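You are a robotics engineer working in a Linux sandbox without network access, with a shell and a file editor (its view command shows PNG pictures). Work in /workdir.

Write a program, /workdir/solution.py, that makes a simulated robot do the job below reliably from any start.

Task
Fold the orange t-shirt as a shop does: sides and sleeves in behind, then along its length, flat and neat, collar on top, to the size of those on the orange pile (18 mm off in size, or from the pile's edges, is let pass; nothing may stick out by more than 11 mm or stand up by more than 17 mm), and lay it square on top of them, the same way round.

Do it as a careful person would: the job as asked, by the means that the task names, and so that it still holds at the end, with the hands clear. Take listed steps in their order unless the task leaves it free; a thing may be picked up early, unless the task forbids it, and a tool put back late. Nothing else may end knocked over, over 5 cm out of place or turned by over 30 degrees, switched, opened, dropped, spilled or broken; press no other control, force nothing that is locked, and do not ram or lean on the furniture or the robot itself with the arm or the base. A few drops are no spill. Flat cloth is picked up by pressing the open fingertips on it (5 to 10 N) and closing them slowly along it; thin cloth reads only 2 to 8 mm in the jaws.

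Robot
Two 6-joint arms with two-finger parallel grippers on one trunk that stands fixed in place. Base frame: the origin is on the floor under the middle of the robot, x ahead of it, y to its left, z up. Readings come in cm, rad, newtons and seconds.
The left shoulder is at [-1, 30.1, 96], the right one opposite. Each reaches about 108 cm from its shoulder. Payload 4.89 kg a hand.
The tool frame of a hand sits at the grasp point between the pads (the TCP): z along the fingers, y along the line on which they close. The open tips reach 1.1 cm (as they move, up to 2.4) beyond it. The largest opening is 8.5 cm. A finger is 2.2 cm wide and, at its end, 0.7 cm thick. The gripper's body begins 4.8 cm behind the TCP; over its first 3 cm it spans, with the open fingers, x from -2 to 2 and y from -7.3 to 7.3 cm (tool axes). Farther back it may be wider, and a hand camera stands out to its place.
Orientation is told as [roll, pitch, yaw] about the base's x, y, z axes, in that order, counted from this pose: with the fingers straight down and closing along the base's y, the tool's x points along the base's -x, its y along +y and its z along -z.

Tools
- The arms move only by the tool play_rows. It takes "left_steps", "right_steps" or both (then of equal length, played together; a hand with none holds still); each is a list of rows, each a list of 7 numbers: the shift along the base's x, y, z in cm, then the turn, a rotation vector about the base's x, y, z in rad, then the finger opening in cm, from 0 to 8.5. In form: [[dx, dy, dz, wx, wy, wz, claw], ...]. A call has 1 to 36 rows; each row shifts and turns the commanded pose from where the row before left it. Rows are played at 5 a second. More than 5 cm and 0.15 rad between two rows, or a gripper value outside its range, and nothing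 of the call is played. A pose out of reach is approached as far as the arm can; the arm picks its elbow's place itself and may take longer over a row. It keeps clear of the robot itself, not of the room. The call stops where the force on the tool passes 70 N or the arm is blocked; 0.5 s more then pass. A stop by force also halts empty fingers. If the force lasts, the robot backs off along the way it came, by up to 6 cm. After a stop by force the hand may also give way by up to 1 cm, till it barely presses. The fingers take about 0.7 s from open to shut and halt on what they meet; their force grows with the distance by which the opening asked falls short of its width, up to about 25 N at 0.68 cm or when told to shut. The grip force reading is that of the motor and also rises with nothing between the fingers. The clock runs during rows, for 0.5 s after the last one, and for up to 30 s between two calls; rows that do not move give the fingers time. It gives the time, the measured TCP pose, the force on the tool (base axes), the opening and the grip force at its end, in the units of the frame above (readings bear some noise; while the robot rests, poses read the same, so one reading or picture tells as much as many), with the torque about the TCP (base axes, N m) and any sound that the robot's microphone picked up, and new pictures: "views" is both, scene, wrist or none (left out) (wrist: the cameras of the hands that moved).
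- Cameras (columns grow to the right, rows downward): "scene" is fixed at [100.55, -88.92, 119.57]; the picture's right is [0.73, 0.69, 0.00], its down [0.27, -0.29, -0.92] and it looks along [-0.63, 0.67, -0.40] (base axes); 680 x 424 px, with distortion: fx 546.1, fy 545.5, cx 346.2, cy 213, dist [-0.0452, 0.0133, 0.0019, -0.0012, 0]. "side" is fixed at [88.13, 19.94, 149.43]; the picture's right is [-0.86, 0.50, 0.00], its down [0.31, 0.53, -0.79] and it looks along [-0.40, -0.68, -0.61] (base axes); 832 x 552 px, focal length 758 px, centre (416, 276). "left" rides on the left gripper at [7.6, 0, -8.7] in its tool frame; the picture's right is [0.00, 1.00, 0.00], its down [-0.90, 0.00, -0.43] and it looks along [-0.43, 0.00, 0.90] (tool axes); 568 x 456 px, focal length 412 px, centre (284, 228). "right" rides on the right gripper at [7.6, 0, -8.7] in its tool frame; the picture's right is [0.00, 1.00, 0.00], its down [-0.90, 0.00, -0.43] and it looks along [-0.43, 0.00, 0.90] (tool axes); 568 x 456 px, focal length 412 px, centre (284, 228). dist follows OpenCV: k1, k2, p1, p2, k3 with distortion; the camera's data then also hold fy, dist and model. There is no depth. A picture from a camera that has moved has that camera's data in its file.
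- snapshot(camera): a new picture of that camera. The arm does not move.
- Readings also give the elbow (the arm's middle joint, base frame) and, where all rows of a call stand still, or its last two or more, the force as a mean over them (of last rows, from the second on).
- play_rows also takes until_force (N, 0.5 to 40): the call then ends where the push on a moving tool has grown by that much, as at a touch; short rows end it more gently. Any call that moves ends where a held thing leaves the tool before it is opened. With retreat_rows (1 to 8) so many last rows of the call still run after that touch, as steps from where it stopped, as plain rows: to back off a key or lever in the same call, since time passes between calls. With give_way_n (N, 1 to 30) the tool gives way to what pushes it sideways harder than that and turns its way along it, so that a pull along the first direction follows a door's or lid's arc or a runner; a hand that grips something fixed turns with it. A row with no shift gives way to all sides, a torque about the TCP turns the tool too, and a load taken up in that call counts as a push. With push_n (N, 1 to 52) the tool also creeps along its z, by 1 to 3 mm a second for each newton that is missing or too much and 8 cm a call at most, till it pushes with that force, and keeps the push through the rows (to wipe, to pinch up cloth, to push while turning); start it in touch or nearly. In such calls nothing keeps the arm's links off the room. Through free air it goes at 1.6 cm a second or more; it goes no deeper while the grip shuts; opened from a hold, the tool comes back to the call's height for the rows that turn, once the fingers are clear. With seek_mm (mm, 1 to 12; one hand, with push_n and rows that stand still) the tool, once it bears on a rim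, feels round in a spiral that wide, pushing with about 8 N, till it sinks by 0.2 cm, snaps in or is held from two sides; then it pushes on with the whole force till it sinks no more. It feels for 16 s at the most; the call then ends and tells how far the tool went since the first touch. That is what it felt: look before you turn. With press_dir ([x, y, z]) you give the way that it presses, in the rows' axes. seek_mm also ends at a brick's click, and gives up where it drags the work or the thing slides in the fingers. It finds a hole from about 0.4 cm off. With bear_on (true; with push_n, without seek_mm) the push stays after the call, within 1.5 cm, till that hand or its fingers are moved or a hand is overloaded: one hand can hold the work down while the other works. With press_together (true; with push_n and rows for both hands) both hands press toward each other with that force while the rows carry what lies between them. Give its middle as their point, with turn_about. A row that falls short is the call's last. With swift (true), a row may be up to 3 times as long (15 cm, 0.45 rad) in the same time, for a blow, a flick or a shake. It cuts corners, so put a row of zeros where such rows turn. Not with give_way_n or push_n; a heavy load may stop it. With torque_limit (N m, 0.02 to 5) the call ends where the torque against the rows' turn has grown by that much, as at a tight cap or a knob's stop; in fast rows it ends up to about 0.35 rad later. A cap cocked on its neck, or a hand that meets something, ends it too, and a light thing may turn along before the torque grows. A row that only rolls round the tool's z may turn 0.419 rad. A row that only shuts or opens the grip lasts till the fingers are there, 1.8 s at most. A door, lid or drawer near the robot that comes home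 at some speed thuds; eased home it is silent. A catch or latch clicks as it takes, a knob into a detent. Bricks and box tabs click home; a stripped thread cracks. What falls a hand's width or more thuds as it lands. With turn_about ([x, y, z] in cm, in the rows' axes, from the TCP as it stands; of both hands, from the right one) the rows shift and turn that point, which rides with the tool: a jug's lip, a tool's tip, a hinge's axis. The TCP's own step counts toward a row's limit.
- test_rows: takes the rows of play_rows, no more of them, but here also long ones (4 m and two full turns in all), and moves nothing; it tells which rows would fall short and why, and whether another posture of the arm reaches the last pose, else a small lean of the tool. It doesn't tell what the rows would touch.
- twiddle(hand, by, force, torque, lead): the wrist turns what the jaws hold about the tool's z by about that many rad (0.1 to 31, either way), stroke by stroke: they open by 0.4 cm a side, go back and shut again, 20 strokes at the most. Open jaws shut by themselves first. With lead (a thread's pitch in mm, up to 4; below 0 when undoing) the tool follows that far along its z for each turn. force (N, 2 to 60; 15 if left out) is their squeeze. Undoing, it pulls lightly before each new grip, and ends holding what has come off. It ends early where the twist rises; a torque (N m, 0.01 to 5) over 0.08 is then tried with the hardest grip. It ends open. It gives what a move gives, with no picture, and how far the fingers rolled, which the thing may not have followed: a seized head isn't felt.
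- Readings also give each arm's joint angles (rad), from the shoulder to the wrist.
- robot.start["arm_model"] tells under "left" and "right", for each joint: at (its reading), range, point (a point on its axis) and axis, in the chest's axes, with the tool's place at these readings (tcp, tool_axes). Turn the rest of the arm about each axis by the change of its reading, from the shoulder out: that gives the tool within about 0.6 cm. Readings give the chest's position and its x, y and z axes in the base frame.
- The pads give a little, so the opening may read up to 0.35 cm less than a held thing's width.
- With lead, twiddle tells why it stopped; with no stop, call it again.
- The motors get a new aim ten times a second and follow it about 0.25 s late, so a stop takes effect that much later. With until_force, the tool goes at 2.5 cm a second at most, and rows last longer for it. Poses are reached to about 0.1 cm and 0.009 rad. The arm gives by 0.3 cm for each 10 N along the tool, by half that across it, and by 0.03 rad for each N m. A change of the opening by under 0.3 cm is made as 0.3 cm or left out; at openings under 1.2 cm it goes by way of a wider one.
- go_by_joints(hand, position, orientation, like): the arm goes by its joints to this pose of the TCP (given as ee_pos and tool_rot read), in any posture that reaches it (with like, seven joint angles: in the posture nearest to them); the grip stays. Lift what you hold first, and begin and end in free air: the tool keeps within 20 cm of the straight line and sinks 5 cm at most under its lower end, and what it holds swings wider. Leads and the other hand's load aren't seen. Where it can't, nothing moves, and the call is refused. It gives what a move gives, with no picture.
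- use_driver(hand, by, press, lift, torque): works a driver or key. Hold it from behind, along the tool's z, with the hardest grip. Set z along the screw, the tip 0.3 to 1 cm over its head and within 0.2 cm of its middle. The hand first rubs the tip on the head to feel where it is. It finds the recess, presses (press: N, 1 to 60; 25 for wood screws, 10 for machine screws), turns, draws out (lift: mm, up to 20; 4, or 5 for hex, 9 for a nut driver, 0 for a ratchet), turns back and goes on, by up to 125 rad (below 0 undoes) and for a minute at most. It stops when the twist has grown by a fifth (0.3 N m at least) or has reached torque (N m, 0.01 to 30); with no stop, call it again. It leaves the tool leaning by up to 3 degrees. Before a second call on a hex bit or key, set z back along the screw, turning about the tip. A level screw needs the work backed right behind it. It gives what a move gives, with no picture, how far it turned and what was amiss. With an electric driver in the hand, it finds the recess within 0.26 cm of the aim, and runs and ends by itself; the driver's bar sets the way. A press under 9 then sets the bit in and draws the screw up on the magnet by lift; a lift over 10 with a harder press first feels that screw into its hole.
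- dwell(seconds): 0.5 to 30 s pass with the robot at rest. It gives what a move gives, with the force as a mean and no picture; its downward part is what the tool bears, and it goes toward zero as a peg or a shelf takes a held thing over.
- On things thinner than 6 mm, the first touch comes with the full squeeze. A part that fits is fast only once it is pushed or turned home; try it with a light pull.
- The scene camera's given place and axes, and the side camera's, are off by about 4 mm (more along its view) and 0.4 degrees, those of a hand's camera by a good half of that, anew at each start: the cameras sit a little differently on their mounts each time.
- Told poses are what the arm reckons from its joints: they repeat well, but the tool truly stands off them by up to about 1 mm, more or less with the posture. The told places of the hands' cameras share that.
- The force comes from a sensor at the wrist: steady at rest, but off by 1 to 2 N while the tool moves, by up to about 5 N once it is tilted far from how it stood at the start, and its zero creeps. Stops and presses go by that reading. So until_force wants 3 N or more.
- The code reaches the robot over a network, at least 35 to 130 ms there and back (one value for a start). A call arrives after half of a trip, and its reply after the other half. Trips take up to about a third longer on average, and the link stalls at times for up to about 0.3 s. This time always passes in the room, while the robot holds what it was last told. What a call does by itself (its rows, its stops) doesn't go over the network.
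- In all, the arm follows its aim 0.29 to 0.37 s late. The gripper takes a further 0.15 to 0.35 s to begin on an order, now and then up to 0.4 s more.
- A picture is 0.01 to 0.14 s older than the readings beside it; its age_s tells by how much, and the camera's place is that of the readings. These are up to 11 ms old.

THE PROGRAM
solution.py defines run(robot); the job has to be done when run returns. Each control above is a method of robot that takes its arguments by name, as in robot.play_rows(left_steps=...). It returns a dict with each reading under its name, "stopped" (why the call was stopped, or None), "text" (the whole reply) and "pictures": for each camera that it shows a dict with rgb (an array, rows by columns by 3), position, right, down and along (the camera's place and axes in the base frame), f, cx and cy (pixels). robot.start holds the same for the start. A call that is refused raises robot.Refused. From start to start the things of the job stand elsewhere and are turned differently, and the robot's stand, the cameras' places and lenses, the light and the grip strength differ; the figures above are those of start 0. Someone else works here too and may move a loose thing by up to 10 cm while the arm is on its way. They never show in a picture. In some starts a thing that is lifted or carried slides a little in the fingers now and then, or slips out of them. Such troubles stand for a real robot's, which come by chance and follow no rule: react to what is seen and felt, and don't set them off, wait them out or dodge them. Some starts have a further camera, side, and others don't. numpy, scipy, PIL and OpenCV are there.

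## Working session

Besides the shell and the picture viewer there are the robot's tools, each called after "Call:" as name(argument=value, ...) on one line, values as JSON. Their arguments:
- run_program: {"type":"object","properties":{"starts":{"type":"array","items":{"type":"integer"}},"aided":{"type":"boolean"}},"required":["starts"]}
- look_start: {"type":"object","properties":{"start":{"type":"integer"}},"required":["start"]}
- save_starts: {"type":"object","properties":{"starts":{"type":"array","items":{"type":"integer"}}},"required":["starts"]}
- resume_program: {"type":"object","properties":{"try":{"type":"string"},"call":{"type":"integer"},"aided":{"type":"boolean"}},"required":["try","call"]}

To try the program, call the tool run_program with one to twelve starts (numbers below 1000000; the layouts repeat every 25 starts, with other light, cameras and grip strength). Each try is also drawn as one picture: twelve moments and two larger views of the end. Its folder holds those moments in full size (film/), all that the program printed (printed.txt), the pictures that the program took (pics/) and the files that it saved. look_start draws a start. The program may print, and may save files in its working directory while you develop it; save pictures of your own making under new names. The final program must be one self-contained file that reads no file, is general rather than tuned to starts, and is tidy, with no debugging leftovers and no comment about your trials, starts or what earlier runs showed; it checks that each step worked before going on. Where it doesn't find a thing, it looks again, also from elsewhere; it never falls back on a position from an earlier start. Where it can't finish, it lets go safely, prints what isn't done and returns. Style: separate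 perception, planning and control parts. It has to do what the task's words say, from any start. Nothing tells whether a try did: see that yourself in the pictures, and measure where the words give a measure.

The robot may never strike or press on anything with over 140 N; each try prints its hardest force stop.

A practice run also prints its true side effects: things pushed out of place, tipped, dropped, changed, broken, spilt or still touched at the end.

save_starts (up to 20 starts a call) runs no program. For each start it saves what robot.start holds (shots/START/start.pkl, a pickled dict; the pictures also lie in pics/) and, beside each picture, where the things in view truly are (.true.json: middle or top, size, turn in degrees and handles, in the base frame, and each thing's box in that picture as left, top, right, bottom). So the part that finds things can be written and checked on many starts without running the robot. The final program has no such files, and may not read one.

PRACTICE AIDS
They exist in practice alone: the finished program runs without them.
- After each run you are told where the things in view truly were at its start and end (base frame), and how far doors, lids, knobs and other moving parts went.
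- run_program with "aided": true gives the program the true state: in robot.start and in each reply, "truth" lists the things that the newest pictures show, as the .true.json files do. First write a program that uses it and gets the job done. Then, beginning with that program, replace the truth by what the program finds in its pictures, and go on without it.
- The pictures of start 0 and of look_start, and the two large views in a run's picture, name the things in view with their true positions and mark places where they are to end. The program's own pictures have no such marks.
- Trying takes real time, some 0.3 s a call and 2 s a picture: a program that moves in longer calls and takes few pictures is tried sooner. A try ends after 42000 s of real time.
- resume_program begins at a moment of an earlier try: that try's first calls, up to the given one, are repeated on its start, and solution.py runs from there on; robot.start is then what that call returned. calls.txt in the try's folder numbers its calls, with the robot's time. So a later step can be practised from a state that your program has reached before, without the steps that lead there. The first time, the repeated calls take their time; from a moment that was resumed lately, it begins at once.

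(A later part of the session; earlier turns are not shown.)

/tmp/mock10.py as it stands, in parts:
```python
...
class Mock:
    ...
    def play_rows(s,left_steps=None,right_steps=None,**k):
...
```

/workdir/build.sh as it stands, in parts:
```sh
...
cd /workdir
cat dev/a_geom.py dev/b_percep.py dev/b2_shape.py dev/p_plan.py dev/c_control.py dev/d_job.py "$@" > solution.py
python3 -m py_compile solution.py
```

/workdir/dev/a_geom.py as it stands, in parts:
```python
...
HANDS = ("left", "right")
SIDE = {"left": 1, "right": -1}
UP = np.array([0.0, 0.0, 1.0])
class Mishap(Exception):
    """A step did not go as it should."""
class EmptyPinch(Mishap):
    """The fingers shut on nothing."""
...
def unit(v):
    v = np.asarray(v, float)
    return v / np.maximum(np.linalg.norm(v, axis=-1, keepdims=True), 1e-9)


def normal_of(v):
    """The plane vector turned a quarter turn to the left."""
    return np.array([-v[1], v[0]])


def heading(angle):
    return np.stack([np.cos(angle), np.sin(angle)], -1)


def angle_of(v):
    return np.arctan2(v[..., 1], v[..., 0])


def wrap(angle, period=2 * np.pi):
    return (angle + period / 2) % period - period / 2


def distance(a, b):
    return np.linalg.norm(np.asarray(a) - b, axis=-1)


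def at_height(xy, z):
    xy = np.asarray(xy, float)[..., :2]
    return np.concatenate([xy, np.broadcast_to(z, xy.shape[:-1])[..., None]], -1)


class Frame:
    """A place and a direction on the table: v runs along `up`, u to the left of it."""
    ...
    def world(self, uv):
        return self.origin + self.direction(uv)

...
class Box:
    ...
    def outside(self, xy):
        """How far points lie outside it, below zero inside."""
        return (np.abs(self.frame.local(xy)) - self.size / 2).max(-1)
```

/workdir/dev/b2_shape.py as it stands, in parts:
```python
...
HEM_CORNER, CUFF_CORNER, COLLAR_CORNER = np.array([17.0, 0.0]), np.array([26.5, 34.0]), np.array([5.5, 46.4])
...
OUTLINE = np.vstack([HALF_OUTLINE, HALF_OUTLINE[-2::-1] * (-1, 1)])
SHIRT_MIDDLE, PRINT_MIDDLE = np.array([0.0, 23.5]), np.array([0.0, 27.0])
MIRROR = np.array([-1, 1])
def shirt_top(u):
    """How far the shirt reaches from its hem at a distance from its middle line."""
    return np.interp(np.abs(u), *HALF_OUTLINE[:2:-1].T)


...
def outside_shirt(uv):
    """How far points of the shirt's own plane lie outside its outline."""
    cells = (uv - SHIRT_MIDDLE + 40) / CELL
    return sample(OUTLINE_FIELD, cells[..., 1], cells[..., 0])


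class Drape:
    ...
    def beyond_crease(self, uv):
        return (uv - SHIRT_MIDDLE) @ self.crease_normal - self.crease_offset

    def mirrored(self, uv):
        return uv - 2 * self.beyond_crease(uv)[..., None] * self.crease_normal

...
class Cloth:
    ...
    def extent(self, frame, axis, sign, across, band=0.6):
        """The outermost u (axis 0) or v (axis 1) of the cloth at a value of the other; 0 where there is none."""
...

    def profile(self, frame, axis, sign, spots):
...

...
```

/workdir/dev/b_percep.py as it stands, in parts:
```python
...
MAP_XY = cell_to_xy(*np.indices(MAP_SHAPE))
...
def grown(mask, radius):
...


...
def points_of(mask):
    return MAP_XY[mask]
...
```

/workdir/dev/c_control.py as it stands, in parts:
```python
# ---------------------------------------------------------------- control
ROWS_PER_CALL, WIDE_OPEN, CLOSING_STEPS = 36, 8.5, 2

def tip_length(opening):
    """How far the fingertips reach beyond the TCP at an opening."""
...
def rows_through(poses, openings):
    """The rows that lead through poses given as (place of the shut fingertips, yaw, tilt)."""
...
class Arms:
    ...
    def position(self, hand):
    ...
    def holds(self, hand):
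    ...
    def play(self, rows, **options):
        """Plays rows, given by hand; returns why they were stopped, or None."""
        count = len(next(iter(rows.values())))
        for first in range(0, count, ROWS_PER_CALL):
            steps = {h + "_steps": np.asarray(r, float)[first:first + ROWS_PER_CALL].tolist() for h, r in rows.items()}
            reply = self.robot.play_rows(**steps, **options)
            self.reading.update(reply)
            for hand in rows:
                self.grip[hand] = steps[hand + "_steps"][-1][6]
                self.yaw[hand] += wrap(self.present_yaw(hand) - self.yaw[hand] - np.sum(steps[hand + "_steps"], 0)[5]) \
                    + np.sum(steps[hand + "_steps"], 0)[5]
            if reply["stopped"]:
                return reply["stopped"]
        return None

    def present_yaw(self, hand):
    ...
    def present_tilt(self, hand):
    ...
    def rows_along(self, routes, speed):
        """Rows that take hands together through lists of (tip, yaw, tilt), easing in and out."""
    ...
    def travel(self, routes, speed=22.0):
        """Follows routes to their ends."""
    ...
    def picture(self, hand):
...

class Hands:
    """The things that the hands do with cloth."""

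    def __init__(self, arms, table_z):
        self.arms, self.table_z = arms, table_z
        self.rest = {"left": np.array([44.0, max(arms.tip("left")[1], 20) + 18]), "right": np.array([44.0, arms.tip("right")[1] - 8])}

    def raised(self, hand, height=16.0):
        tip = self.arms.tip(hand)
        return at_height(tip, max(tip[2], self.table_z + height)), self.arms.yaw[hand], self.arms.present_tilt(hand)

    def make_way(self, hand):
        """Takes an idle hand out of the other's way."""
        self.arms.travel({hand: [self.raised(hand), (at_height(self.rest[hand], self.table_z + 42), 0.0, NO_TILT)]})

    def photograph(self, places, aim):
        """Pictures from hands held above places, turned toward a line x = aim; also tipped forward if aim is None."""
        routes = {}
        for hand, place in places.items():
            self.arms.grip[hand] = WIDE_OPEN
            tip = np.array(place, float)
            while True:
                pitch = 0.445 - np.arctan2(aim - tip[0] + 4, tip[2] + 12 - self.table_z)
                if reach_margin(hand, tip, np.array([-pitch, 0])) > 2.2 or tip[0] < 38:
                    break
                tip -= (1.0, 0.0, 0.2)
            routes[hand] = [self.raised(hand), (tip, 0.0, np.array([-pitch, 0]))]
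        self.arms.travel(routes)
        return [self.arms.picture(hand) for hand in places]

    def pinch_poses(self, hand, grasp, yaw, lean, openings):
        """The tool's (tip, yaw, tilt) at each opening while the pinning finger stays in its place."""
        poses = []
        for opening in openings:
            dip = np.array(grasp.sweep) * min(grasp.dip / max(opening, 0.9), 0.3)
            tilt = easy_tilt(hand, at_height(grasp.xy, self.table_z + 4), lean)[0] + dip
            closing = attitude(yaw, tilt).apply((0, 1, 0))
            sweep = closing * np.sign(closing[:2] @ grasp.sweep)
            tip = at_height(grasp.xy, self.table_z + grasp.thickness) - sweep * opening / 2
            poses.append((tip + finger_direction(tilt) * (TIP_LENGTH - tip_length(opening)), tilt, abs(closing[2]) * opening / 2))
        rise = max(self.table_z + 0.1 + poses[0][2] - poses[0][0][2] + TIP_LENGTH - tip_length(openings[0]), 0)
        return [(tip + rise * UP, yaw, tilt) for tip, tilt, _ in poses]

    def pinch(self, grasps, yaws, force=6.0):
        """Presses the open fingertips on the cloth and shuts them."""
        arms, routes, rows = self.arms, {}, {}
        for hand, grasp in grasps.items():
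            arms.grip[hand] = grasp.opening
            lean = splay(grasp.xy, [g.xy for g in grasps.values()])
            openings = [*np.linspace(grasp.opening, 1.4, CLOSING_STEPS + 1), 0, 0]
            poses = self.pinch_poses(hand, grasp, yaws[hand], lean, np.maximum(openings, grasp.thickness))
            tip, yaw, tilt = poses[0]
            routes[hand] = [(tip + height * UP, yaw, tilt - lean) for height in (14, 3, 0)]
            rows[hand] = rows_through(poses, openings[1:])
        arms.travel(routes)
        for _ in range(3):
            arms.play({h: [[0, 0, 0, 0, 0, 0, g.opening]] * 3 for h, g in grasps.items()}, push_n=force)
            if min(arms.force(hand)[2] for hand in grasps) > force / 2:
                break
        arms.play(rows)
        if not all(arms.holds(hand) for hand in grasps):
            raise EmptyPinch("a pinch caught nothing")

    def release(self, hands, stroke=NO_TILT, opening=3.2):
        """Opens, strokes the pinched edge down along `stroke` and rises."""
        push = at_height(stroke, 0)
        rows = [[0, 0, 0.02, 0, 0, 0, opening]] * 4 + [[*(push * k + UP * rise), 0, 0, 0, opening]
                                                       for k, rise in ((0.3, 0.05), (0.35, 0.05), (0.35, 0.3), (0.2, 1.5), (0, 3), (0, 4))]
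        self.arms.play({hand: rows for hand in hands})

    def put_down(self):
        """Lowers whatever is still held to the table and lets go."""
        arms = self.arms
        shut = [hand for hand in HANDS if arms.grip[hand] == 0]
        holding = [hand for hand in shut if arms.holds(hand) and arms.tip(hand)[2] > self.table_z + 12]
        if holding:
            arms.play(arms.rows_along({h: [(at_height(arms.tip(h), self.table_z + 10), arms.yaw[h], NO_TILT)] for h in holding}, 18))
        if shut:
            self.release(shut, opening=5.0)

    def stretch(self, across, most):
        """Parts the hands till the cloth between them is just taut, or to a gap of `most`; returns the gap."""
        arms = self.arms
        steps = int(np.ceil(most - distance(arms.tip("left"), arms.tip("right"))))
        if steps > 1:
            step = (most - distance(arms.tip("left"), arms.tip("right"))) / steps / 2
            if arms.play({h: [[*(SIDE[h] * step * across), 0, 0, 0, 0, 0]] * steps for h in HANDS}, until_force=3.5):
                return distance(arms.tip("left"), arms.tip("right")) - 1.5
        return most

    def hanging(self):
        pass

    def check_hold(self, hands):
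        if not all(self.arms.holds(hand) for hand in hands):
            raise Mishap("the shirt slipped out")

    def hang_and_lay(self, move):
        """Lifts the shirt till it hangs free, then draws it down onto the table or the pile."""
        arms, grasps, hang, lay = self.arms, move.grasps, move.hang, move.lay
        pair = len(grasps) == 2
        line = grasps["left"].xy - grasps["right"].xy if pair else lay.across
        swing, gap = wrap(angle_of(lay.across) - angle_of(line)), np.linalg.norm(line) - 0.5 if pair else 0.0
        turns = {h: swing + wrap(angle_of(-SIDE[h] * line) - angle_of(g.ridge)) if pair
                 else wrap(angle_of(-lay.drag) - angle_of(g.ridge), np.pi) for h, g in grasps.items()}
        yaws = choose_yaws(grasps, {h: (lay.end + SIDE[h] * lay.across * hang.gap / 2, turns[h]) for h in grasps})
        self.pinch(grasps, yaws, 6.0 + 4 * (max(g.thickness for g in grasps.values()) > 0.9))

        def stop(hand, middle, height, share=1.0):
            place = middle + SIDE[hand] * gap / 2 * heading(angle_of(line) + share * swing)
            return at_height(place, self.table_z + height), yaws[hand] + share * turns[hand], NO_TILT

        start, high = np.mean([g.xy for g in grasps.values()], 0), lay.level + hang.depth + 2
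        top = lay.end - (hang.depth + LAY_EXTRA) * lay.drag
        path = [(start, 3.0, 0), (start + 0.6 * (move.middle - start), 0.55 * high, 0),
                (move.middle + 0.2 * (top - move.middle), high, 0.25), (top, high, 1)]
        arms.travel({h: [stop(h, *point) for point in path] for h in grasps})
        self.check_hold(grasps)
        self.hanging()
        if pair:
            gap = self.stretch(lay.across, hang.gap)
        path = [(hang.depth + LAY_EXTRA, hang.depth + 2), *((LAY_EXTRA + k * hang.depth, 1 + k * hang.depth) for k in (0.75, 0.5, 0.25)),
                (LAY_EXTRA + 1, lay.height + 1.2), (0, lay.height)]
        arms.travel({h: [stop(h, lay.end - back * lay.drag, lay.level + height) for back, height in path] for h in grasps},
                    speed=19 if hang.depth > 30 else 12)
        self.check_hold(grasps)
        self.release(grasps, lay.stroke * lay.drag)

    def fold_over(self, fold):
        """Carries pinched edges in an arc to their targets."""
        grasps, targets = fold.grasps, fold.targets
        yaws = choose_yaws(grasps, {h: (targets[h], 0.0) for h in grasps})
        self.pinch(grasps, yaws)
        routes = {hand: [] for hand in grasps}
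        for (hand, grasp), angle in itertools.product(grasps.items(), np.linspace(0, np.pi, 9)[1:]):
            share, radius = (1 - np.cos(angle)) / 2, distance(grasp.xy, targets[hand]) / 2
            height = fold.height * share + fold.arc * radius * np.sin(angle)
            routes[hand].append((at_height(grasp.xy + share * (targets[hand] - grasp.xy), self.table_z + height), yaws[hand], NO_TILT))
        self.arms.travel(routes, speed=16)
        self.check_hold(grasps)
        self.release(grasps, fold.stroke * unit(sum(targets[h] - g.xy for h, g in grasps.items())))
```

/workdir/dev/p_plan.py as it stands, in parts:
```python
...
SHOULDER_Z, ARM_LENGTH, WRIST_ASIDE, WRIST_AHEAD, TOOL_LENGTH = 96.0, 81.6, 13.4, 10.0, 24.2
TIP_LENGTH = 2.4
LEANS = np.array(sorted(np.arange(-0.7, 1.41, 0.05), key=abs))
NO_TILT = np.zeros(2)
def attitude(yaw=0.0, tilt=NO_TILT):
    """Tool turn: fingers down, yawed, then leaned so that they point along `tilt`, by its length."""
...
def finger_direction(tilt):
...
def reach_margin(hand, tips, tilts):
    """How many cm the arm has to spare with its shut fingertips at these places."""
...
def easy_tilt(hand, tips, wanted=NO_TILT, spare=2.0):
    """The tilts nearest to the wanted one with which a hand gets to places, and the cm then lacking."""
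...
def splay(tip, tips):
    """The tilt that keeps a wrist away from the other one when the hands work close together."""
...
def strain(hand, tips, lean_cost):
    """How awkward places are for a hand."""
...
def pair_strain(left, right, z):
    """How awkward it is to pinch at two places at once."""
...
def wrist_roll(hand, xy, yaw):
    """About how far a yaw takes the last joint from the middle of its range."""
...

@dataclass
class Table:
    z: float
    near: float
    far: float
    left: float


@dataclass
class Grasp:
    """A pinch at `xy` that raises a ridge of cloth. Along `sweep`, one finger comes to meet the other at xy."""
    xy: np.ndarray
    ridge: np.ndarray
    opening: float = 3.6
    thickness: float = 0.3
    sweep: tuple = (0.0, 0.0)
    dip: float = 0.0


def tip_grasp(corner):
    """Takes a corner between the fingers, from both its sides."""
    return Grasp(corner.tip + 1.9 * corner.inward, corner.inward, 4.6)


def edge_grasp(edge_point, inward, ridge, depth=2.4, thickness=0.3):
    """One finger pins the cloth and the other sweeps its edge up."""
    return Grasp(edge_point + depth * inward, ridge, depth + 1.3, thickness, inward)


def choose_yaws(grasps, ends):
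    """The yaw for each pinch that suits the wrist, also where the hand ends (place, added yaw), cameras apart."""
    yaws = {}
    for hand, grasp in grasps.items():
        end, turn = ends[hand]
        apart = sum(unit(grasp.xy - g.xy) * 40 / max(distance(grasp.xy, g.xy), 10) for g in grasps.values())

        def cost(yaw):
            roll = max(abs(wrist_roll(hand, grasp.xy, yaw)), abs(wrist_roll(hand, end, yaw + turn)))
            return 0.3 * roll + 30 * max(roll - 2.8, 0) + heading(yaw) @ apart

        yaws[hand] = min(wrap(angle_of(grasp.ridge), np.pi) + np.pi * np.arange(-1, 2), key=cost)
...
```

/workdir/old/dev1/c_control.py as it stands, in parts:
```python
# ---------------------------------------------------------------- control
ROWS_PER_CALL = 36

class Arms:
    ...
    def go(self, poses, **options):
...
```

View /workdir/view/m.jpg

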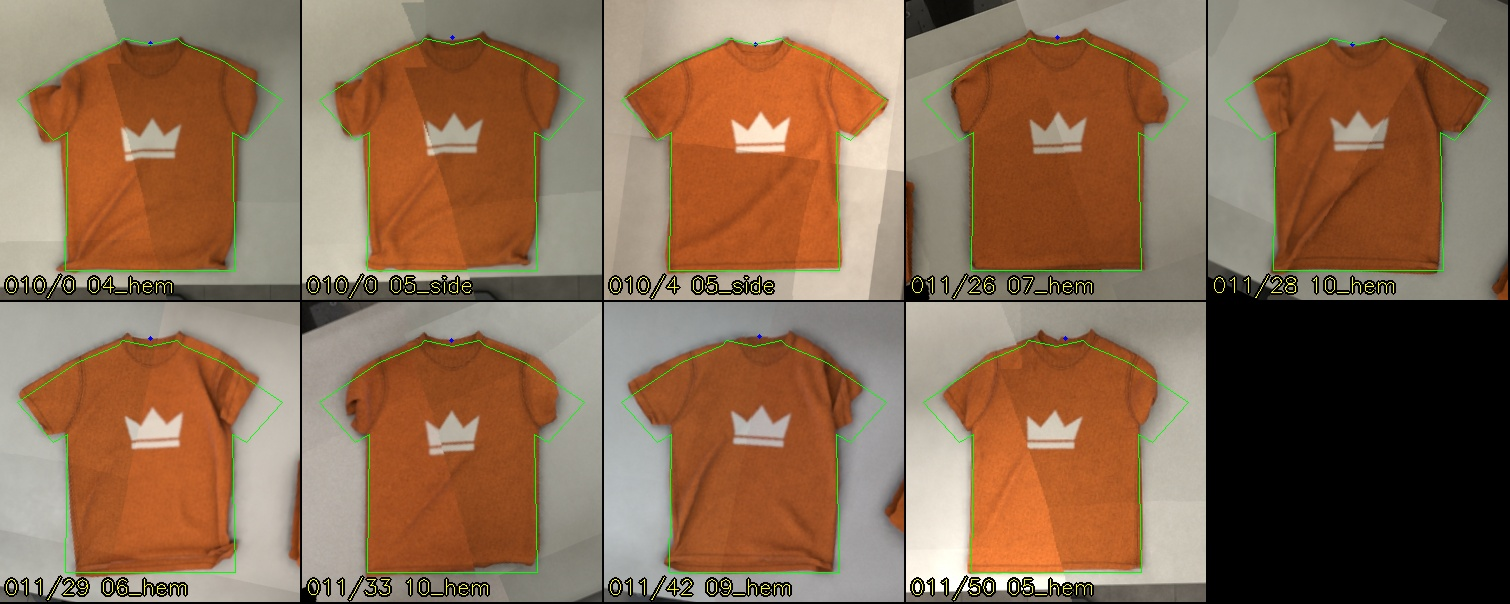

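```bash
cd /workdir && mkdir -p old/v2 && cp dev/*.py old/v2/ && python3 - <<'E'
import re
p=open('dev/p_plan.py').read()
head=p[:p.index('@dataclass\nclass Table:')]
body='''@dataclass
class Table:
    z: float
    near: float
    far: float
    left: float


@dataclass
class Grasp:
    """A pinch at `xy` that raises a ridge of cloth, on a support `level` above the table.

    With `sweep`, one finger stays at xy and the other comes along that way to meet it, starting `dip` lower."""
    xy: np.ndarray
    ridge: np.ndarray
    opening: float = 3.6
    thickness: float = 0.3
    sweep: tuple = (0.0, 0.0)
    dip: float = 0.0
    force: float = 6.0
    level: float = 0.0


@dataclass
class Release:
    """The fingers open while the hands move `shift` along a way; then they stroke the pinched edge down along it."""
    way: tuple = (0.0, 0.0)
    opening: float = 3.2
    shift: float = 0.0
    stroke: float = 1.7


@dataclass
class Move:
    """Pinch, lift, part the hands by up to `slack` till the cloth is taut, lay and let go.

    `lift` and `lay` list (place of the fingertips, yaw) for each hand; the shirt ends round `outcome`."""
    name: str
    grasps: dict
    yaws: dict
    lift: dict
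    lay: dict
    release: Release
    outcome: np.ndarray
    slack: float = 0.0
    lift_speed: float = 22.0
    lay_speed: float = 19.0


def cheapest(options):
    """The choice with the least cost out of (cost, choice), or None."""
    return min(options, key=lambda option: option[0])[1] if options else None


def tip_grasp(corner):
    """Takes a corner between the fingers, from both its sides."""
    return Grasp(corner.tip + 1.9 * corner.inward, corner.inward, 4.6)


def edge_grasp(edge_point, inward, ridge, depth, thickness=0.3):
    """One finger pins the cloth and the other sweeps its edge up."""
    return Grasp(edge_point + depth * inward, ridge, depth + 1.3, thickness, inward)


def pinch_strain(grasps, table):
    overhang = sum(20 * max(table.near + 1 - g.xy[0], 0) for g in grasps.values())
    if len(grasps) == 2:
        return overhang + pair_strain(grasps["left"].xy, grasps["right"].xy, table.z)
    return overhang + sum(strain(hand, at_height(g.xy, table.z), 20) for hand, g in grasps.items())


def choose_yaws(grasps, ends):
    """The yaw for each pinch that suits the wrist, also where the hand ends (place, added yaw), cameras apart."""
    yaws = {}
    for hand, grasp in grasps.items():
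        end, turn = ends[hand]
        apart = sum(unit(grasp.xy - g.xy) * 40 / max(distance(grasp.xy, g.xy), 10) for g in grasps.values())

        def cost(yaw):
            roll = max(abs(wrist_roll(hand, grasp.xy, yaw)), abs(wrist_roll(hand, end, yaw + turn)))
            return 0.3 * roll + 30 * max(roll - 2.8, 0) + heading(yaw) @ apart

        yaws[hand] = min(wrap(angle_of(grasp.ridge), np.pi) + np.pi * np.arange(-1, 2), key=cost)
    return yaws


@dataclass
class Hang:
    """How the shirt hangs from hands a gap apart; points are (toward the left hand, down).

    `sequels` lists the choices for what follows, each as pairs of points to pinch."""
    gap: float
    outline: np.ndarray
    sequels: np.ndarray

    @property
    def depth(self):
        return self.outline[:, 1].max()


def hang_between(left, right, sequels, spare_gap):
    """The hang of the shirt from two of its points."""
    line = Frame((left + right) / 2, normal_of(right - left))

    def hung(points):
        local = line.local(points)
        return np.stack([local[..., 0], np.abs(local[..., 1])], -1)

    return Hang(distance(left, right) + spare_gap, hung(OUTLINE), hung(np.array(sequels)))


ROUGH_HANG = Hang(56, np.array([(-28, 0), (28, 0), (-18, 36), (18, 36), (0, 38)]),
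                  np.array([[[(-26, 0), (26, 0)], [(-9, 33), (9, 33)]]]))
STRING_HANG = Hang(0, np.array([(-5, -2), (5, -2), (-13, 40), (13, 40), (-10, 54), (10, 54)]), np.array([[[(0, 0), (0, 52)]]]))
LAY_EXTRA, LAY_HEIGHT = 3.0, 1.3


@dataclass
class Lay:
    """Where the hands end (their middle), the way they drag, and the way from the right one to the left."""
    end: np.ndarray
    drag: np.ndarray
    across: np.ndarray
    cost: float = 0.0


def choose_lay(hands, hang, ways, table, pile):
    """The best place to lay the shirt down. `ways` lists (angle of the drag, angle from right hand to left, cost)."""
    ends = np.meshgrid(np.arange(table.near, table.far, 2.5), np.arange(pile.frame.origin[1], table.left, 3.0))
    ends = np.stack(ends, -1).reshape(-1, 2)
    held_line = np.linspace((-0.5, 0), (0.5, 0), 6) * hang.gap
    rim = np.vstack([hang.outline, (hang.outline + np.roll(hang.outline, 1, 0)) / 2, held_line])
    options = []
    for drag_angle, across_angle, cost in ways:
        drag, across = heading(drag_angle), heading(across_angle)

        def laid(points, ends):
            return ends[:, None] + points[:, :1] * across - points[:, 1:] * drag

        cloth = laid(rim, ends)
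        room = np.min([cloth[..., 0] - table.near - 3, table.far - 8 - cloth[..., 0], table.left - 3 - cloth[..., 1],
                       pile.outside(cloth) - 6], axis=0).min(1)
        keep = np.argsort(-np.minimum(room, 0), kind="stable")[:max(40, (room > -3).sum())]
        costs = cost + 4 * np.maximum(-room[keep], 0) + 0.3 * np.maximum(6 - room[keep], 0)
        for hand in hands:
            low = ends[keep] + SIDE[hand] * across * hang.gap / 2
            costs += strain(hand, at_height(low, table.z + LAY_HEIGHT), 6)
            costs += strain(hand, at_height(low - (hang.depth + LAY_EXTRA) * drag, table.z + hang.depth + 2), 2)
        sequel_costs = []
        for sequel in hang.sequels:
            pairs = [laid(pair, ends[keep]).swapaxes(0, 1) for pair in sequel]
            sequel_costs.append(sum(np.minimum(pair_strain(a, b, table.z), pair_strain(b, a, table.z)) for a, b in pairs))
        costs += 0.6 * np.min(sequel_costs, 0) + 0.1 * np.mean(sequel_costs, 0)
        options.append((costs.min(), Lay(ends[keep][costs.argmin()], drag, across, costs.min())))
    return cheapest(options)


def pair_ways(senses, turns=range(-60, 61, 10), best_turn=0):
    """Ways to lay with both hands, turned by degrees: sense -1 drags toward the robot, +1 away from it."""
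    return [(turn + (np.pi if sense < 0 else 0), turn + np.pi / 2, 4 * (turn - np.radians(best_turn)) ** 2 + 0.5 * sense)
            for sense in senses for turn in np.radians(turns)]


STRING_WAYS = [(sign * np.pi / 2 + turn, turn, 8 * turn ** 2) for sign in (1, -1) for turn in (-0.3, 0, 0.3)]


def turning_sense(left, right, bulk):
    """The sense of the lay that turns a shirt over which is taken at two places, with its bulk at a third."""
    return 1 if normal_of(left - right) @ (bulk - right) < 0 else -1


class Hold:
    """Hands that carry the shirt as one: they keep their gap and swing round to the line of a lay."""

    def __init__(self, grasps, lay, spare_gap=0.0):
        self.start = np.mean([g.xy for g in grasps.values()], 0)
        if len(grasps) == 2:
            line = grasps["left"].xy - grasps["right"].xy
            self.gap, self.bearing = np.linalg.norm(line) + spare_gap, angle_of(line)
            self.swing = wrap(angle_of(lay.across) - self.bearing)
            self.turns = {h: self.swing + wrap(angle_of(-SIDE[h] * line) - angle_of(g.ridge)) for h, g in grasps.items()}
        else:
            self.gap = self.bearing = self.swing = 0.0
            self.turns = {h: wrap(angle_of(-lay.drag) - angle_of(g.ridge), np.pi) for h, g in grasps.items()}
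        self.yaws = choose_yaws(grasps, {h: (lay.end + SIDE[h] * lay.across * self.gap / 2, self.turns[h]) for h in grasps})

    def routes(self, path):
        """The hands' routes along a path of (their middle, z, share of the swing done)."""
        return {hand: [(at_height(middle + SIDE[hand] * self.gap / 2 * heading(self.bearing + share * self.swing), z),
                        yaw + share * self.turns[hand]) for middle, z, share in path] for hand, yaw in self.yaws.items()}


def hanging_move(name, grasps, middle, hang, lay, table):
    """Lifts the shirt over its middle till it hangs free, then draws it down onto the table."""
    hold, high = Hold(grasps, lay, -0.5), table.z + hang.depth + 2
    level = table.z + max(g.level for g in grasps.values())
    top = lay.end - (hang.depth + LAY_EXTRA) * lay.drag
    lift = [(hold.start, level + 3, 0), (hold.start + 0.6 * (middle - hold.start), level + 0.55 * (high - level), 0),
            (middle + 0.2 * (top - middle), high, 0.25), (top, high, 1)]
    descent = [(hang.depth + LAY_EXTRA, hang.depth + 2), *((LAY_EXTRA + k * hang.depth, 1 + k * hang.depth) for k in (0.75, 0.5, 0.25)),
               (LAY_EXTRA + 1, LAY_HEIGHT + 1.2), (0, LAY_HEIGHT)]
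    descent = [(lay.end - back * lay.drag, table.z + height, 1) for back, height in descent]
    slack = max(hang.gap - hold.gap, 0.5) if len(grasps) == 2 else 0.0
    return Move(name, grasps, hold.yaws, hold.routes(lift), hold.routes(descent), Release(lay.drag),
                lay.end - hang.depth / 2 * lay.drag, slack)


def string_move(cloth, table, pile, origin, shunned):
    """One hand lifts the shirt by a tip far from `origin` and draws it out along the table: its far end is then a corner."""
    lays = {hand: choose_lay([hand], STRING_HANG, STRING_WAYS, table, pile) for hand in HANDS}
    options = []
    for corner, hand in itertools.product(cloth.corners, HANDS):
        grasps = {hand: tip_grasp(corner)}
        cost = lays[hand].cost + pinch_strain(grasps, table) + 40 * corner.fill - 0.7 * distance(corner.tip, origin)
        cost += 15 * sum(distance(corner.tip, xy) < 5 for xy in shunned) + 30 * (pile.outside(corner.tip) < 4.5)
        options.append((cost, (grasps, lays[hand])))
    grasps, lay = cheapest(options)
    return hanging_move("string", grasps, cloth.middle, STRING_HANG, lay, table)


def unstack_move(xy, level, table, pile):
    """The right hand takes the shirt off the pile and draws it out along the table."""
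    grasps = {"right": Grasp(xy, pile.frame.side, 5.0, 1.0, level=level)}
    return hanging_move("string", grasps, xy, STRING_HANG, choose_lay(["right"], STRING_HANG, STRING_WAYS, table, pile), table)


def ends_move(cloth, table, pile):
    """Both hands take a drawn-out shirt by its ends; None if it is too short for that."""
    ends = cheapest([(25 * (a.fill + b.fill) - distance(a.tip, b.tip), (a, b)) for a, b in itertools.permutations(cloth.corners, 2)
                     if a.tip[1] > b.tip[1] + 15 and distance(a.tip, b.tip) > 39])
    if ends is None:
        return None
    lay = choose_lay(HANDS, ROUGH_HANG, pair_ways((-1, 1)), table, pile)
    return hanging_move("ends", dict(zip(HANDS, map(tip_grasp, ends))), cloth.middle, ROUGH_HANG, lay, table)


def key_grasp(cloth, drape, key, partner):
    """The pinch at a hem or cuff corner of a drape and its doubt; None if the corner isn't laid bare."""
    expected = drape.place(key)
    inward = unit(drape.place(key + 3 * unit(SHIRT_MIDDLE + (0, 4) - key)) - expected)
    near_crease = abs(drape.beyond_crease(key)) < 5
    if not near_crease and outside_shirt(drape.mirrored(key[None]))[0] < 1.5:
        return None
    doubts = [(0.35 * distance(c.tip, expected) + 2 * (1 - c.inward @ inward) + 12 * max(c.fill - 0.27, 0), i)
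              for i, c in enumerate(cloth.corners) if distance(c.tip, expected) < 9]
    if not doubts:
        return None
    doubt, index = min(doubts)
    corner = cloth.corners[index]
    if near_crease or drape.match < 0.83 or doubt > 1.8 or key[1] > 0:
        return tip_grasp(corner), doubt
    ridge = unit(drape.place(key + unit(partner - key)) - expected)
    into = normal_of(ridge) * np.sign(normal_of(ridge) @ inward)
    along = corner.tip + 1.4 * ridge
    return edge_grasp(along + cloth.extent(Frame(along, into), 1, -1, 0, 0.8) * into, into, ridge, 2.0), doubt


HEM_PAIR, CUFF_PAIR = (HEM_CORNER, HEM_CORNER * MIRROR), (CUFF_CORNER, CUFF_CORNER * MIRROR)
CORNER_PAIRS = [
    ("hem", HEM_PAIR, 0.0, [[[(u, 1), (u, 43)]] for u in (10.5, -10.5)]),
    ("cuffs", CUFF_PAIR, 2.5, [[HEM_PAIR]]),
    ("side", (HEM_CORNER, CUFF_CORNER), 5.0, [[CUFF_PAIR]]),
    ("side", (HEM_CORNER * MIRROR, CUFF_CORNER * MIRROR), 5.0, [[CUFF_PAIR]]),
]


def corner_move(cloth, table, pile, recent):
    """Both hands take two neighbouring corners, at best the hem's, to lay the shirt face up; None if none are seen."""
    flat, creased = cloth.drapes
    options = []
    for drape, (name, (a, b), cost, sequels) in itertools.product([flat, *creased], CORNER_PAIRS):
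        taken = [key_grasp(cloth, drape, a, b), key_grasp(cloth, drape, b, a)]
        if drape.match < 0.79 or None in taken or distance(taken[0][0].xy, taken[1][0].xy) < 17:
            continue
        if taken[0][0].xy[1] < taken[1][0].xy[1]:
            a, b, taken = b, a, taken[::-1]
        grasps = {"left": taken[0][0], "right": taken[1][0]}
        cost += 30 * (1 - drape.match) + 90 * (creased[0].match - drape.match) + taken[0][1] + taken[1][1]
        cost += 0.2 * pinch_strain(grasps, table) + 5 * recent.count(name)
        senses, face_up = (-1, 1), cloth.face_up(drape)
        if face_up is not None and name == "hem":
            senses = (turning_sense(*drape.frame.world([a, b, SHIRT_MIDDLE])) * (-1 if face_up else 1),)
        if cost < 17:
            options.append((cost, (name, grasps, hang_between(a, b, sequels, -2.5), senses)))
    if not options:
        return None
    name, grasps, hang, senses = cheapest(options)
    return hanging_move(name, grasps, cloth.middle, hang, choose_lay(HANDS, hang, pair_ways(senses), table, pile), table)


def spreading_move(cloth, table, pile, done, failed):
    """The next move toward a flat shirt, after the moves that were done and those that have failed since."""
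    shunned = [g.xy for move in failed for g in move.grasps.values()]
    origin, move = cloth.middle, None
    if len(failed) < 2 and done and done[-1].name == "string":
        origin, move = next(iter(done[-1].lay.values()))[-1][0][:2], ends_move(cloth, table, pile)
    elif len(failed) < 2:
        move = corner_move(cloth, table, pile, [] if cloth.flat_frame else [m.name for m in done[-2:]])
    return move or string_move(cloth, table, pile, origin, shunned)


def crease_move(cloth, frame, width, table, pile):
    """Both hands take the flat shirt on the line of the first fold and turn it face down, collar toward the robot.

    The side and its sleeve then lie folded in on its back. Returns the move and the way toward the collar after it."""
    options, line = [], width / 2 + 0.2
    for sign in (1, -1):
        hem_u = cloth.extent(frame, 0, sign, 3) - sign * (HEM_CORNER[0] - line)
        hem = np.array([hem_u, cloth.extent(frame, 1, -1, hem_u) + 1.4])
        shoulder = np.array([sign * line, cloth.extent(frame, 1, 1, sign * line) - 1.9])
        spots = sign * np.arange(9, 16, 2)
        flaw = np.abs(cloth.profile(frame, 1, 1, spots) - shirt_top(spots)).mean() + 0.5 * abs(hem[0] - shoulder[0])
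        sequels = [[[key * (-sign, 1) for key in (HEM_CORNER, CUFF_CORNER)], [(8, -4), (-8, -4)], [(8, 42), (-8, 42)]]]
        for a, b, lean in ((hem, shoulder, -1), (shoulder, hem, 1)):
            left, right, bulk = frame.world([a, b, SHIRT_MIDDLE])
            if pair_strain(left, right, table.z) > pair_strain(right, left, table.z) + 15:
                continue
            grasps = {"left": Grasp(left, -lean * frame.up), "right": Grasp(right, lean * frame.up)}
            hang = hang_between(a, b, sequels, 2.0)
            ways = pair_ways([turning_sense(left, right, bulk)], lean * np.arange(20, 61, 5), lean * 40)
            lay = choose_lay(HANDS, hang, ways, table, pile)
            options.append((pinch_strain(grasps, table) + 3 * flaw + lay.cost, (grasps, hang, lay, lean)))
    grasps, hang, lay, lean = cheapest(options)
    return hanging_move("crease", grasps, cloth.middle, hang, lay, table), lean * lay.across


def fold_move(name, grasps, targets, arcs, release, outcome, speed, table):
    """Gives two pinches to the hands that they suit and carries them to targets on arcs of (share of the way, height)."""
    def cost(order):
        return sum(pair_strain(*(places[i] for i in order), table.z) for places in ([g.xy for g in grasps], targets))

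    index = dict(zip(HANDS, min(((0, 1), (1, 0)), key=cost)))
    taken = {hand: grasps[i] for hand, i in index.items()}
    yaws = choose_yaws(taken, {hand: (targets[i], 0.0) for hand, i in index.items()})
    routes = {hand: [(at_height(grasps[i].xy + share * (targets[i] - grasps[i].xy), table.z + height), yaws[hand])
                     for share, height in arcs[i]] for hand, i in index.items()}
    return Move(name, taken, yaws, {}, routes, release, outcome, lay_speed=speed)


def side_fold(cloth, frame, line, table):
    """Folds the side beyond u = line in, by its hem corner and its cuff."""
    sign, local = np.sign(line), frame.local(cloth.points)
    hem_v, outward = cloth.extent(frame, 1, -1, sign * 13.5) + 1.6, sign * local[:, 0]
    hem = frame.world((cloth.extent(frame, 0, sign, hem_v + 0.5), hem_v))
    cuff = frame.world((sign * outward.max(), local[outward > outward.max() - 1.5, 1].mean()))
    grasps = [edge_grasp(point, -sign * frame.side, frame.up, depth) for point, depth in ((hem, 2.0), (cuff, 2.8))]
    targets = [frame.world((2 * line, 0) + frame.local(g.xy) * MIRROR) for g in grasps]
    angles = np.linspace(0, np.pi, 9)[1:]
    shares = (1 - np.cos(angles)) / 2
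    arcs = [list(zip(shares, 1.5 * shares + 0.375 * distance(g.xy, target) * np.sin(angles))) for g, target in zip(grasps, targets)]
    return fold_move("side fold", grasps, targets, arcs, Release(-sign * frame.side), frame.world(SHIRT_MIDDLE), 16, table)


LENGTH_FOLD_ARC = [(0.02, 2.5), (0.12, 6.3), (0.3, 9.5), (0.5, 10), (0.8, 10), (0.92, 8.4), (0.98, 5), (1, 2.2)]


def length_fold(cloth, frame, table):
    """Folds the shoulders down to the hem, which brings the collar on top. The low arc keeps the sleeves in place."""
    depth, grasps = 3.0, []
    for sign in (1, -1):
        u = cloth.extent(frame, 0, sign, 40) - sign * 1.9
        grasps.append(edge_grasp(frame.world((u, cloth.extent(frame, 1, 1, u, 0.3))), -frame.up, frame.side, depth, 0.7))
    held = frame.local([g.xy for g in grasps])
    targets = frame.world((0, held[:, 1].mean() + depth + 0.4) - held * MIRROR)
    return fold_move("length fold", grasps, targets, [LENGTH_FOLD_ARC] * 2, Release(-frame.up, shift=1.6, stroke=3.0),
                     frame.world((0, 12)), 20, table)


def stack_move(cloth, package, pile, pile_top, table):
    """Both hands scoop up all layers of the folded shirt at its collar end, let it hang and lay it on the pile."""
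    frame, depth, grasps = package.frame, 4.4, {}
    for hand in HANDS:
        u = SIDE[hand] * (package.size[0] / 2 - 2.0)
        grasps[hand] = Grasp(frame.world((u, cloth.extent(frame, 1, 1, u, 0.4) - depth)), -SIDE[hand] * frame.side,
                             depth + 1.1, 1.0, -frame.up, dip=0.45, force=10.0)
    held = frame.local([g.xy for g in grasps.values()])[:, 1].mean()
    length = held + package.size[1] / 2
    lay = Lay(pile.frame.world((0, held + 0.5)), pile.frame.up, pile.frame.side)
    hold, high, run = Hold(grasps, lay), pile_top + length + 3, length - 0.8
    back, top = -0.9 * length * frame.up, lay.end - run * lay.drag
    lift = [(hold.start + back * (1 - np.cos(a)), table.z + 0.5 + length * np.sin(a), 0) for a in (0.15, 0.5, 0.9, 1.3)]
    lift += [(hold.start + back, high, 0), (top, high, 1)]
    descent = [(top + run * np.sin(a) ** 1.6 * lay.drag, pile_top + 2.2 + (length - 2.2) * abs(np.cos(a)) ** 1.6, 1)
               for a in np.linspace(0, np.pi / 2, 9)]
    return Move("stack", grasps, hold.yaws, hold.routes(lift), hold.routes(descent), Release(lay.drag, WIDE_OPEN - 0.5, stroke=0.0),
                pile.frame.origin, lift_speed=16, lay_speed=12)


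def bare_spot(view, table, near):
    """The place on the table, well clear of all cloth and its edges, that is nearest to a given one."""
    x, y = np.moveaxis(MAP_XY, -1, 0)
    bare = view.seen & ~grown(view.orange, 12) & (x > table.near + 6) & (x < table.far - 20) & (y < table.left - 6)
    return min(points_of(bare)[::7], key=lambda xy: distance(xy, near))
'''
head=head.replace("TIP_LENGTH = 2.4\n","TIP_LENGTH, WIDE_OPEN = 2.4, 8.5\n")
open('dev/p_plan.py','w').write(head+body)

c=open('dev/c_control.py').read()
c=c.replace("ROWS_PER_CALL, WIDE_OPEN, CLOSING_STEPS = 36, 8.5, 2","ROWS_PER_CALL = 36")
c=c.replace("""            reply = self.robot.play_rows(**steps, **options)
            self.reading.update(reply)
            for hand in rows:
                self.grip[hand] = steps[hand + "_steps"][-1][6]
                self.yaw[hand] += wrap(self.present_yaw(hand) - self.yaw[hand] - np.sum(steps[hand + "_steps"], 0)[5]) \\
                    + np.sum(steps[hand + "_steps"], 0)[5]
""","""            try:
                reply = self.robot.play_rows(**steps, **options)
            except self.robot.Refused as refusal:
                raise Mishap(f"a motion was refused: {refusal}") from refusal
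            self.reading.update(reply)
            for hand in rows:
                played = np.array(steps[hand + "_steps"])
                expected = self.yaw[hand] + played[:, 5].sum()
                self.grip[hand], self.yaw[hand] = played[-1, 6], expected + wrap(self.present_yaw(hand) - expected)
""")
c=c[:c.index('class Hands:')]+'''class Hands:
    """The things that the hands do."""

    def __init__(self, arms):
        self.arms, self.table_z = arms, USUAL_TABLE_HEIGHT
        self.lanes = {"left": max(arms.tip("left")[1], 20), "right": arms.tip("right")[1]}

    def raised(self, hand, height=16.0):
        tip = self.arms.tip(hand)
        return at_height(tip, max(tip[2], self.table_z + height)), self.arms.yaw[hand], self.arms.present_tilt(hand)

    def make_way(self, *hands):
        """Takes idle hands up and out of the way."""
        rest = {"left": (44, self.lanes["left"] + 18), "right": (44, self.lanes["right"] - 8)}
        if hands:
            self.arms.travel({h: [self.raised(h), (at_height(rest[h], self.table_z + 42), 0.0, NO_TILT)] for h in hands})

    def photograph(self, places, aim):
        """Pictures from hands held at places, or as near as they reach, and turned toward the line x = aim."""
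        routes = {}
        for hand, place in places.items():
            self.arms.grip[hand] = WIDE_OPEN
            tip = np.array(place, float)
            while True:
                pitch = 0.445 - np.arctan2(aim - tip[0] + 4, tip[2] + 12 - self.table_z)
                if reach_margin(hand, tip, np.array([-pitch, 0])) > 2.2 or tip[0] < 38:
                    break
                tip -= (1.0, 0.0, 0.2)
            routes[hand] = [self.raised(hand), (tip, 0.0, np.array([-pitch, 0]))]
        self.arms.travel(routes)
        return [self.arms.picture(hand) for hand in places]

    def feel_table(self, hand, xy):
        """Measures the table's height by a light touch."""
        arms = self.arms
        arms.travel({hand: [(at_height(xy, self.table_z + 10), 0.0, NO_TILT)]})
        if not arms.play({hand: [[0, 0, -0.5, 0, 0, 0, 3.0]] * ROWS_PER_CALL}, until_force=4.0):
            raise Mishap("the table can't be felt")
        self.table_z = arms.position(hand)[2] - tip_length(3.0)
        arms.travel({hand: [self.raised(hand, 30)]})

    def pinch_poses(self, hand, grasp, yaw, lean, openings):
        """The tool's (tip, yaw, tilt) at each opening while the pinning finger stays in its place."""
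        poses, support = [], self.table_z + grasp.level
        for opening in openings:
            dip = np.array(grasp.sweep) * min(grasp.dip / max(opening, 0.9), 0.3)
            tilt = easy_tilt(hand, at_height(grasp.xy, support + 4), lean + dip)[0]
            closing = attitude(yaw, tilt).apply((0, 1, 0))
            sweep = closing * np.sign(closing[:2] @ grasp.sweep)
            middle = at_height(grasp.xy, support + grasp.thickness) - sweep * opening / 2
            if not poses:
                rise = max(support + 0.1 + abs(closing[2]) * opening / 2 - middle[2], 0)
            poses.append((middle + rise * UP + finger_direction(tilt) * (TIP_LENGTH - tip_length(opening)), yaw, tilt))
        return poses

    def pinch(self, grasps, yaws):
        """Presses the open fingertips on the cloth and shuts them."""
        arms, routes, rows = self.arms, {}, {}
        force = max(g.force for g in grasps.values())
        steps = int(np.ceil((max(g.opening for g in grasps.values()) - 1.4) / 1.65))
        for hand, grasp in grasps.items():
            arms.grip[hand] = grasp.opening
            lean = splay(grasp.xy, [g.xy for g in grasps.values()])
            openings = [*np.linspace(grasp.opening, 1.4, steps + 1), 0, 0]
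            poses = self.pinch_poses(hand, grasp, yaws[hand], lean, np.maximum(openings, grasp.thickness))
            tip, yaw, tilt = poses[0]
            routes[hand] = [(tip + height * UP, yaw, tilt - lean) for height in (14, 3.5)]
            rows[hand] = np.array(rows_through(poses, openings[1:]))
            rows[hand][:-1, 2] += 0.02
        arms.travel(routes)
        arms.play({h: [[0, 0, -0.5, 0, 0, 0, g.opening]] * 7 for h, g in grasps.items()}, until_force=force)
        for _ in range(4):
            arms.play({h: [[0, 0, 0, 0, 0, 0, g.opening]] * 3 for h, g in grasps.items()}, push_n=force)
            if min(arms.force(hand)[2] for hand in grasps) > force / 2:
                break
        arms.play(rows)
        if not all(arms.holds(hand) for hand in grasps):
            raise EmptyPinch("a pinch caught nothing")

    def stretch(self, slack):
        """Parts the hands till the cloth between them is taut, by `slack` at most; returns each one's shift."""
        arms = self.arms
        line = (arms.tip("left") - arms.tip("right"))[:2]
        across, steps = at_height(unit(line), 0), int(np.ceil(slack))
        if steps > 1 and arms.play({h: [[*(SIDE[h] * across * slack / steps / 2), 0, 0, 0, 0]] * steps for h in HANDS}, until_force=3.5):
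            slack = max(distance(arms.tip("left"), arms.tip("right")) - np.linalg.norm(line) - 1.2, 0.5)
        return {hand: SIDE[hand] * across * slack / 2 for hand in HANDS}

    def follow(self, routes, speed):
        """Carries the cloth along routes and checks that it is still held."""
        self.arms.travel({hand: [(tip, yaw, NO_TILT) for tip, yaw in route] for hand, route in routes.items()}, speed)
        if not all(self.arms.holds(hand) for hand in routes):
            raise Mishap("the shirt slipped out")

    def let_go(self, hands, release):
        """Opens the fingers, lifting a leaning hand so that its lower finger doesn't dig in, and rises."""
        arms, way = self.arms, at_height(release.way, 0)
        steps, rows = int(np.ceil(release.opening / 1.4)), {}
        for hand in hands:
            rise = max(abs(arms.turn(hand).apply((0, 1, 0))[2]) * release.opening / 2 - 0.3, 0.06)
            step = (way * release.shift + rise * UP) / steps
            rows[hand] = [[*step, 0, 0, 0, release.opening * (i + 1) / steps] for i in range(steps)]
        arms.play(rows)
        exit_path = ((0.8, 0.1), (1.0, 1.0), (1.1, 4), (1.1, 9))
        routes = {hand: [(arms.tip(hand) + share * release.stroke * way + rise * UP, arms.yaw[hand], NO_TILT)
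                         for share, rise in exit_path] for hand in hands}
        arms.play(arms.rows_along(routes, 8))

    def perform(self, move):
        """Carries a planned move out."""
        self.make_way(*(hand for hand in HANDS if hand not in move.grasps))
        self.pinch(move.grasps, move.yaws)
        if move.lift:
            self.follow(move.lift, move.lift_speed)
        shifts = self.stretch(move.slack) if move.slack else dict.fromkeys(HANDS, 0.0)
        self.follow({hand: [(tip + shifts[hand], yaw) for tip, yaw in route] for hand, route in move.lay.items()}, move.lay_speed)
        self.let_go(list(move.grasps), move.release)

    def put_down(self, place):
        """Lets go of whatever is still held; from higher up it is first brought low over a free place."""
        arms = self.arms
        empty = [hand for hand in HANDS if arms.grip[hand] == 0 and not arms.holds(hand)]
        holding = [hand for hand in HANDS if arms.holds(hand)]
        if empty:
            self.let_go(empty, Release(opening=5.0))
        if holding and max(arms.tip(hand)[2] for hand in holding) > self.table_z + 14:
            self.make_way(*empty)
            shift = at_height(place - np.mean([arms.tip(hand)[:2] for hand in holding], 0), 0)
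            tips = {hand: arms.tip(hand) + shift for hand in holding}
            routes = {hand: [(at_height(tip, z), arms.yaw[hand], NO_TILT) for z in (tip[2], self.table_z + 8)] for hand, tip in tips.items()}
            arms.play(arms.rows_along(routes, 18))
        if holding:
            self.let_go(holding, Release(opening=5.0))
'''
c=c.replace("ROWS_PER_CALL = 36","ROWS_PER_CALL, USUAL_TABLE_HEIGHT = 36, 74.0")
open('dev/c_control.py','w').write(c)
E
```

```text
(no output)
```

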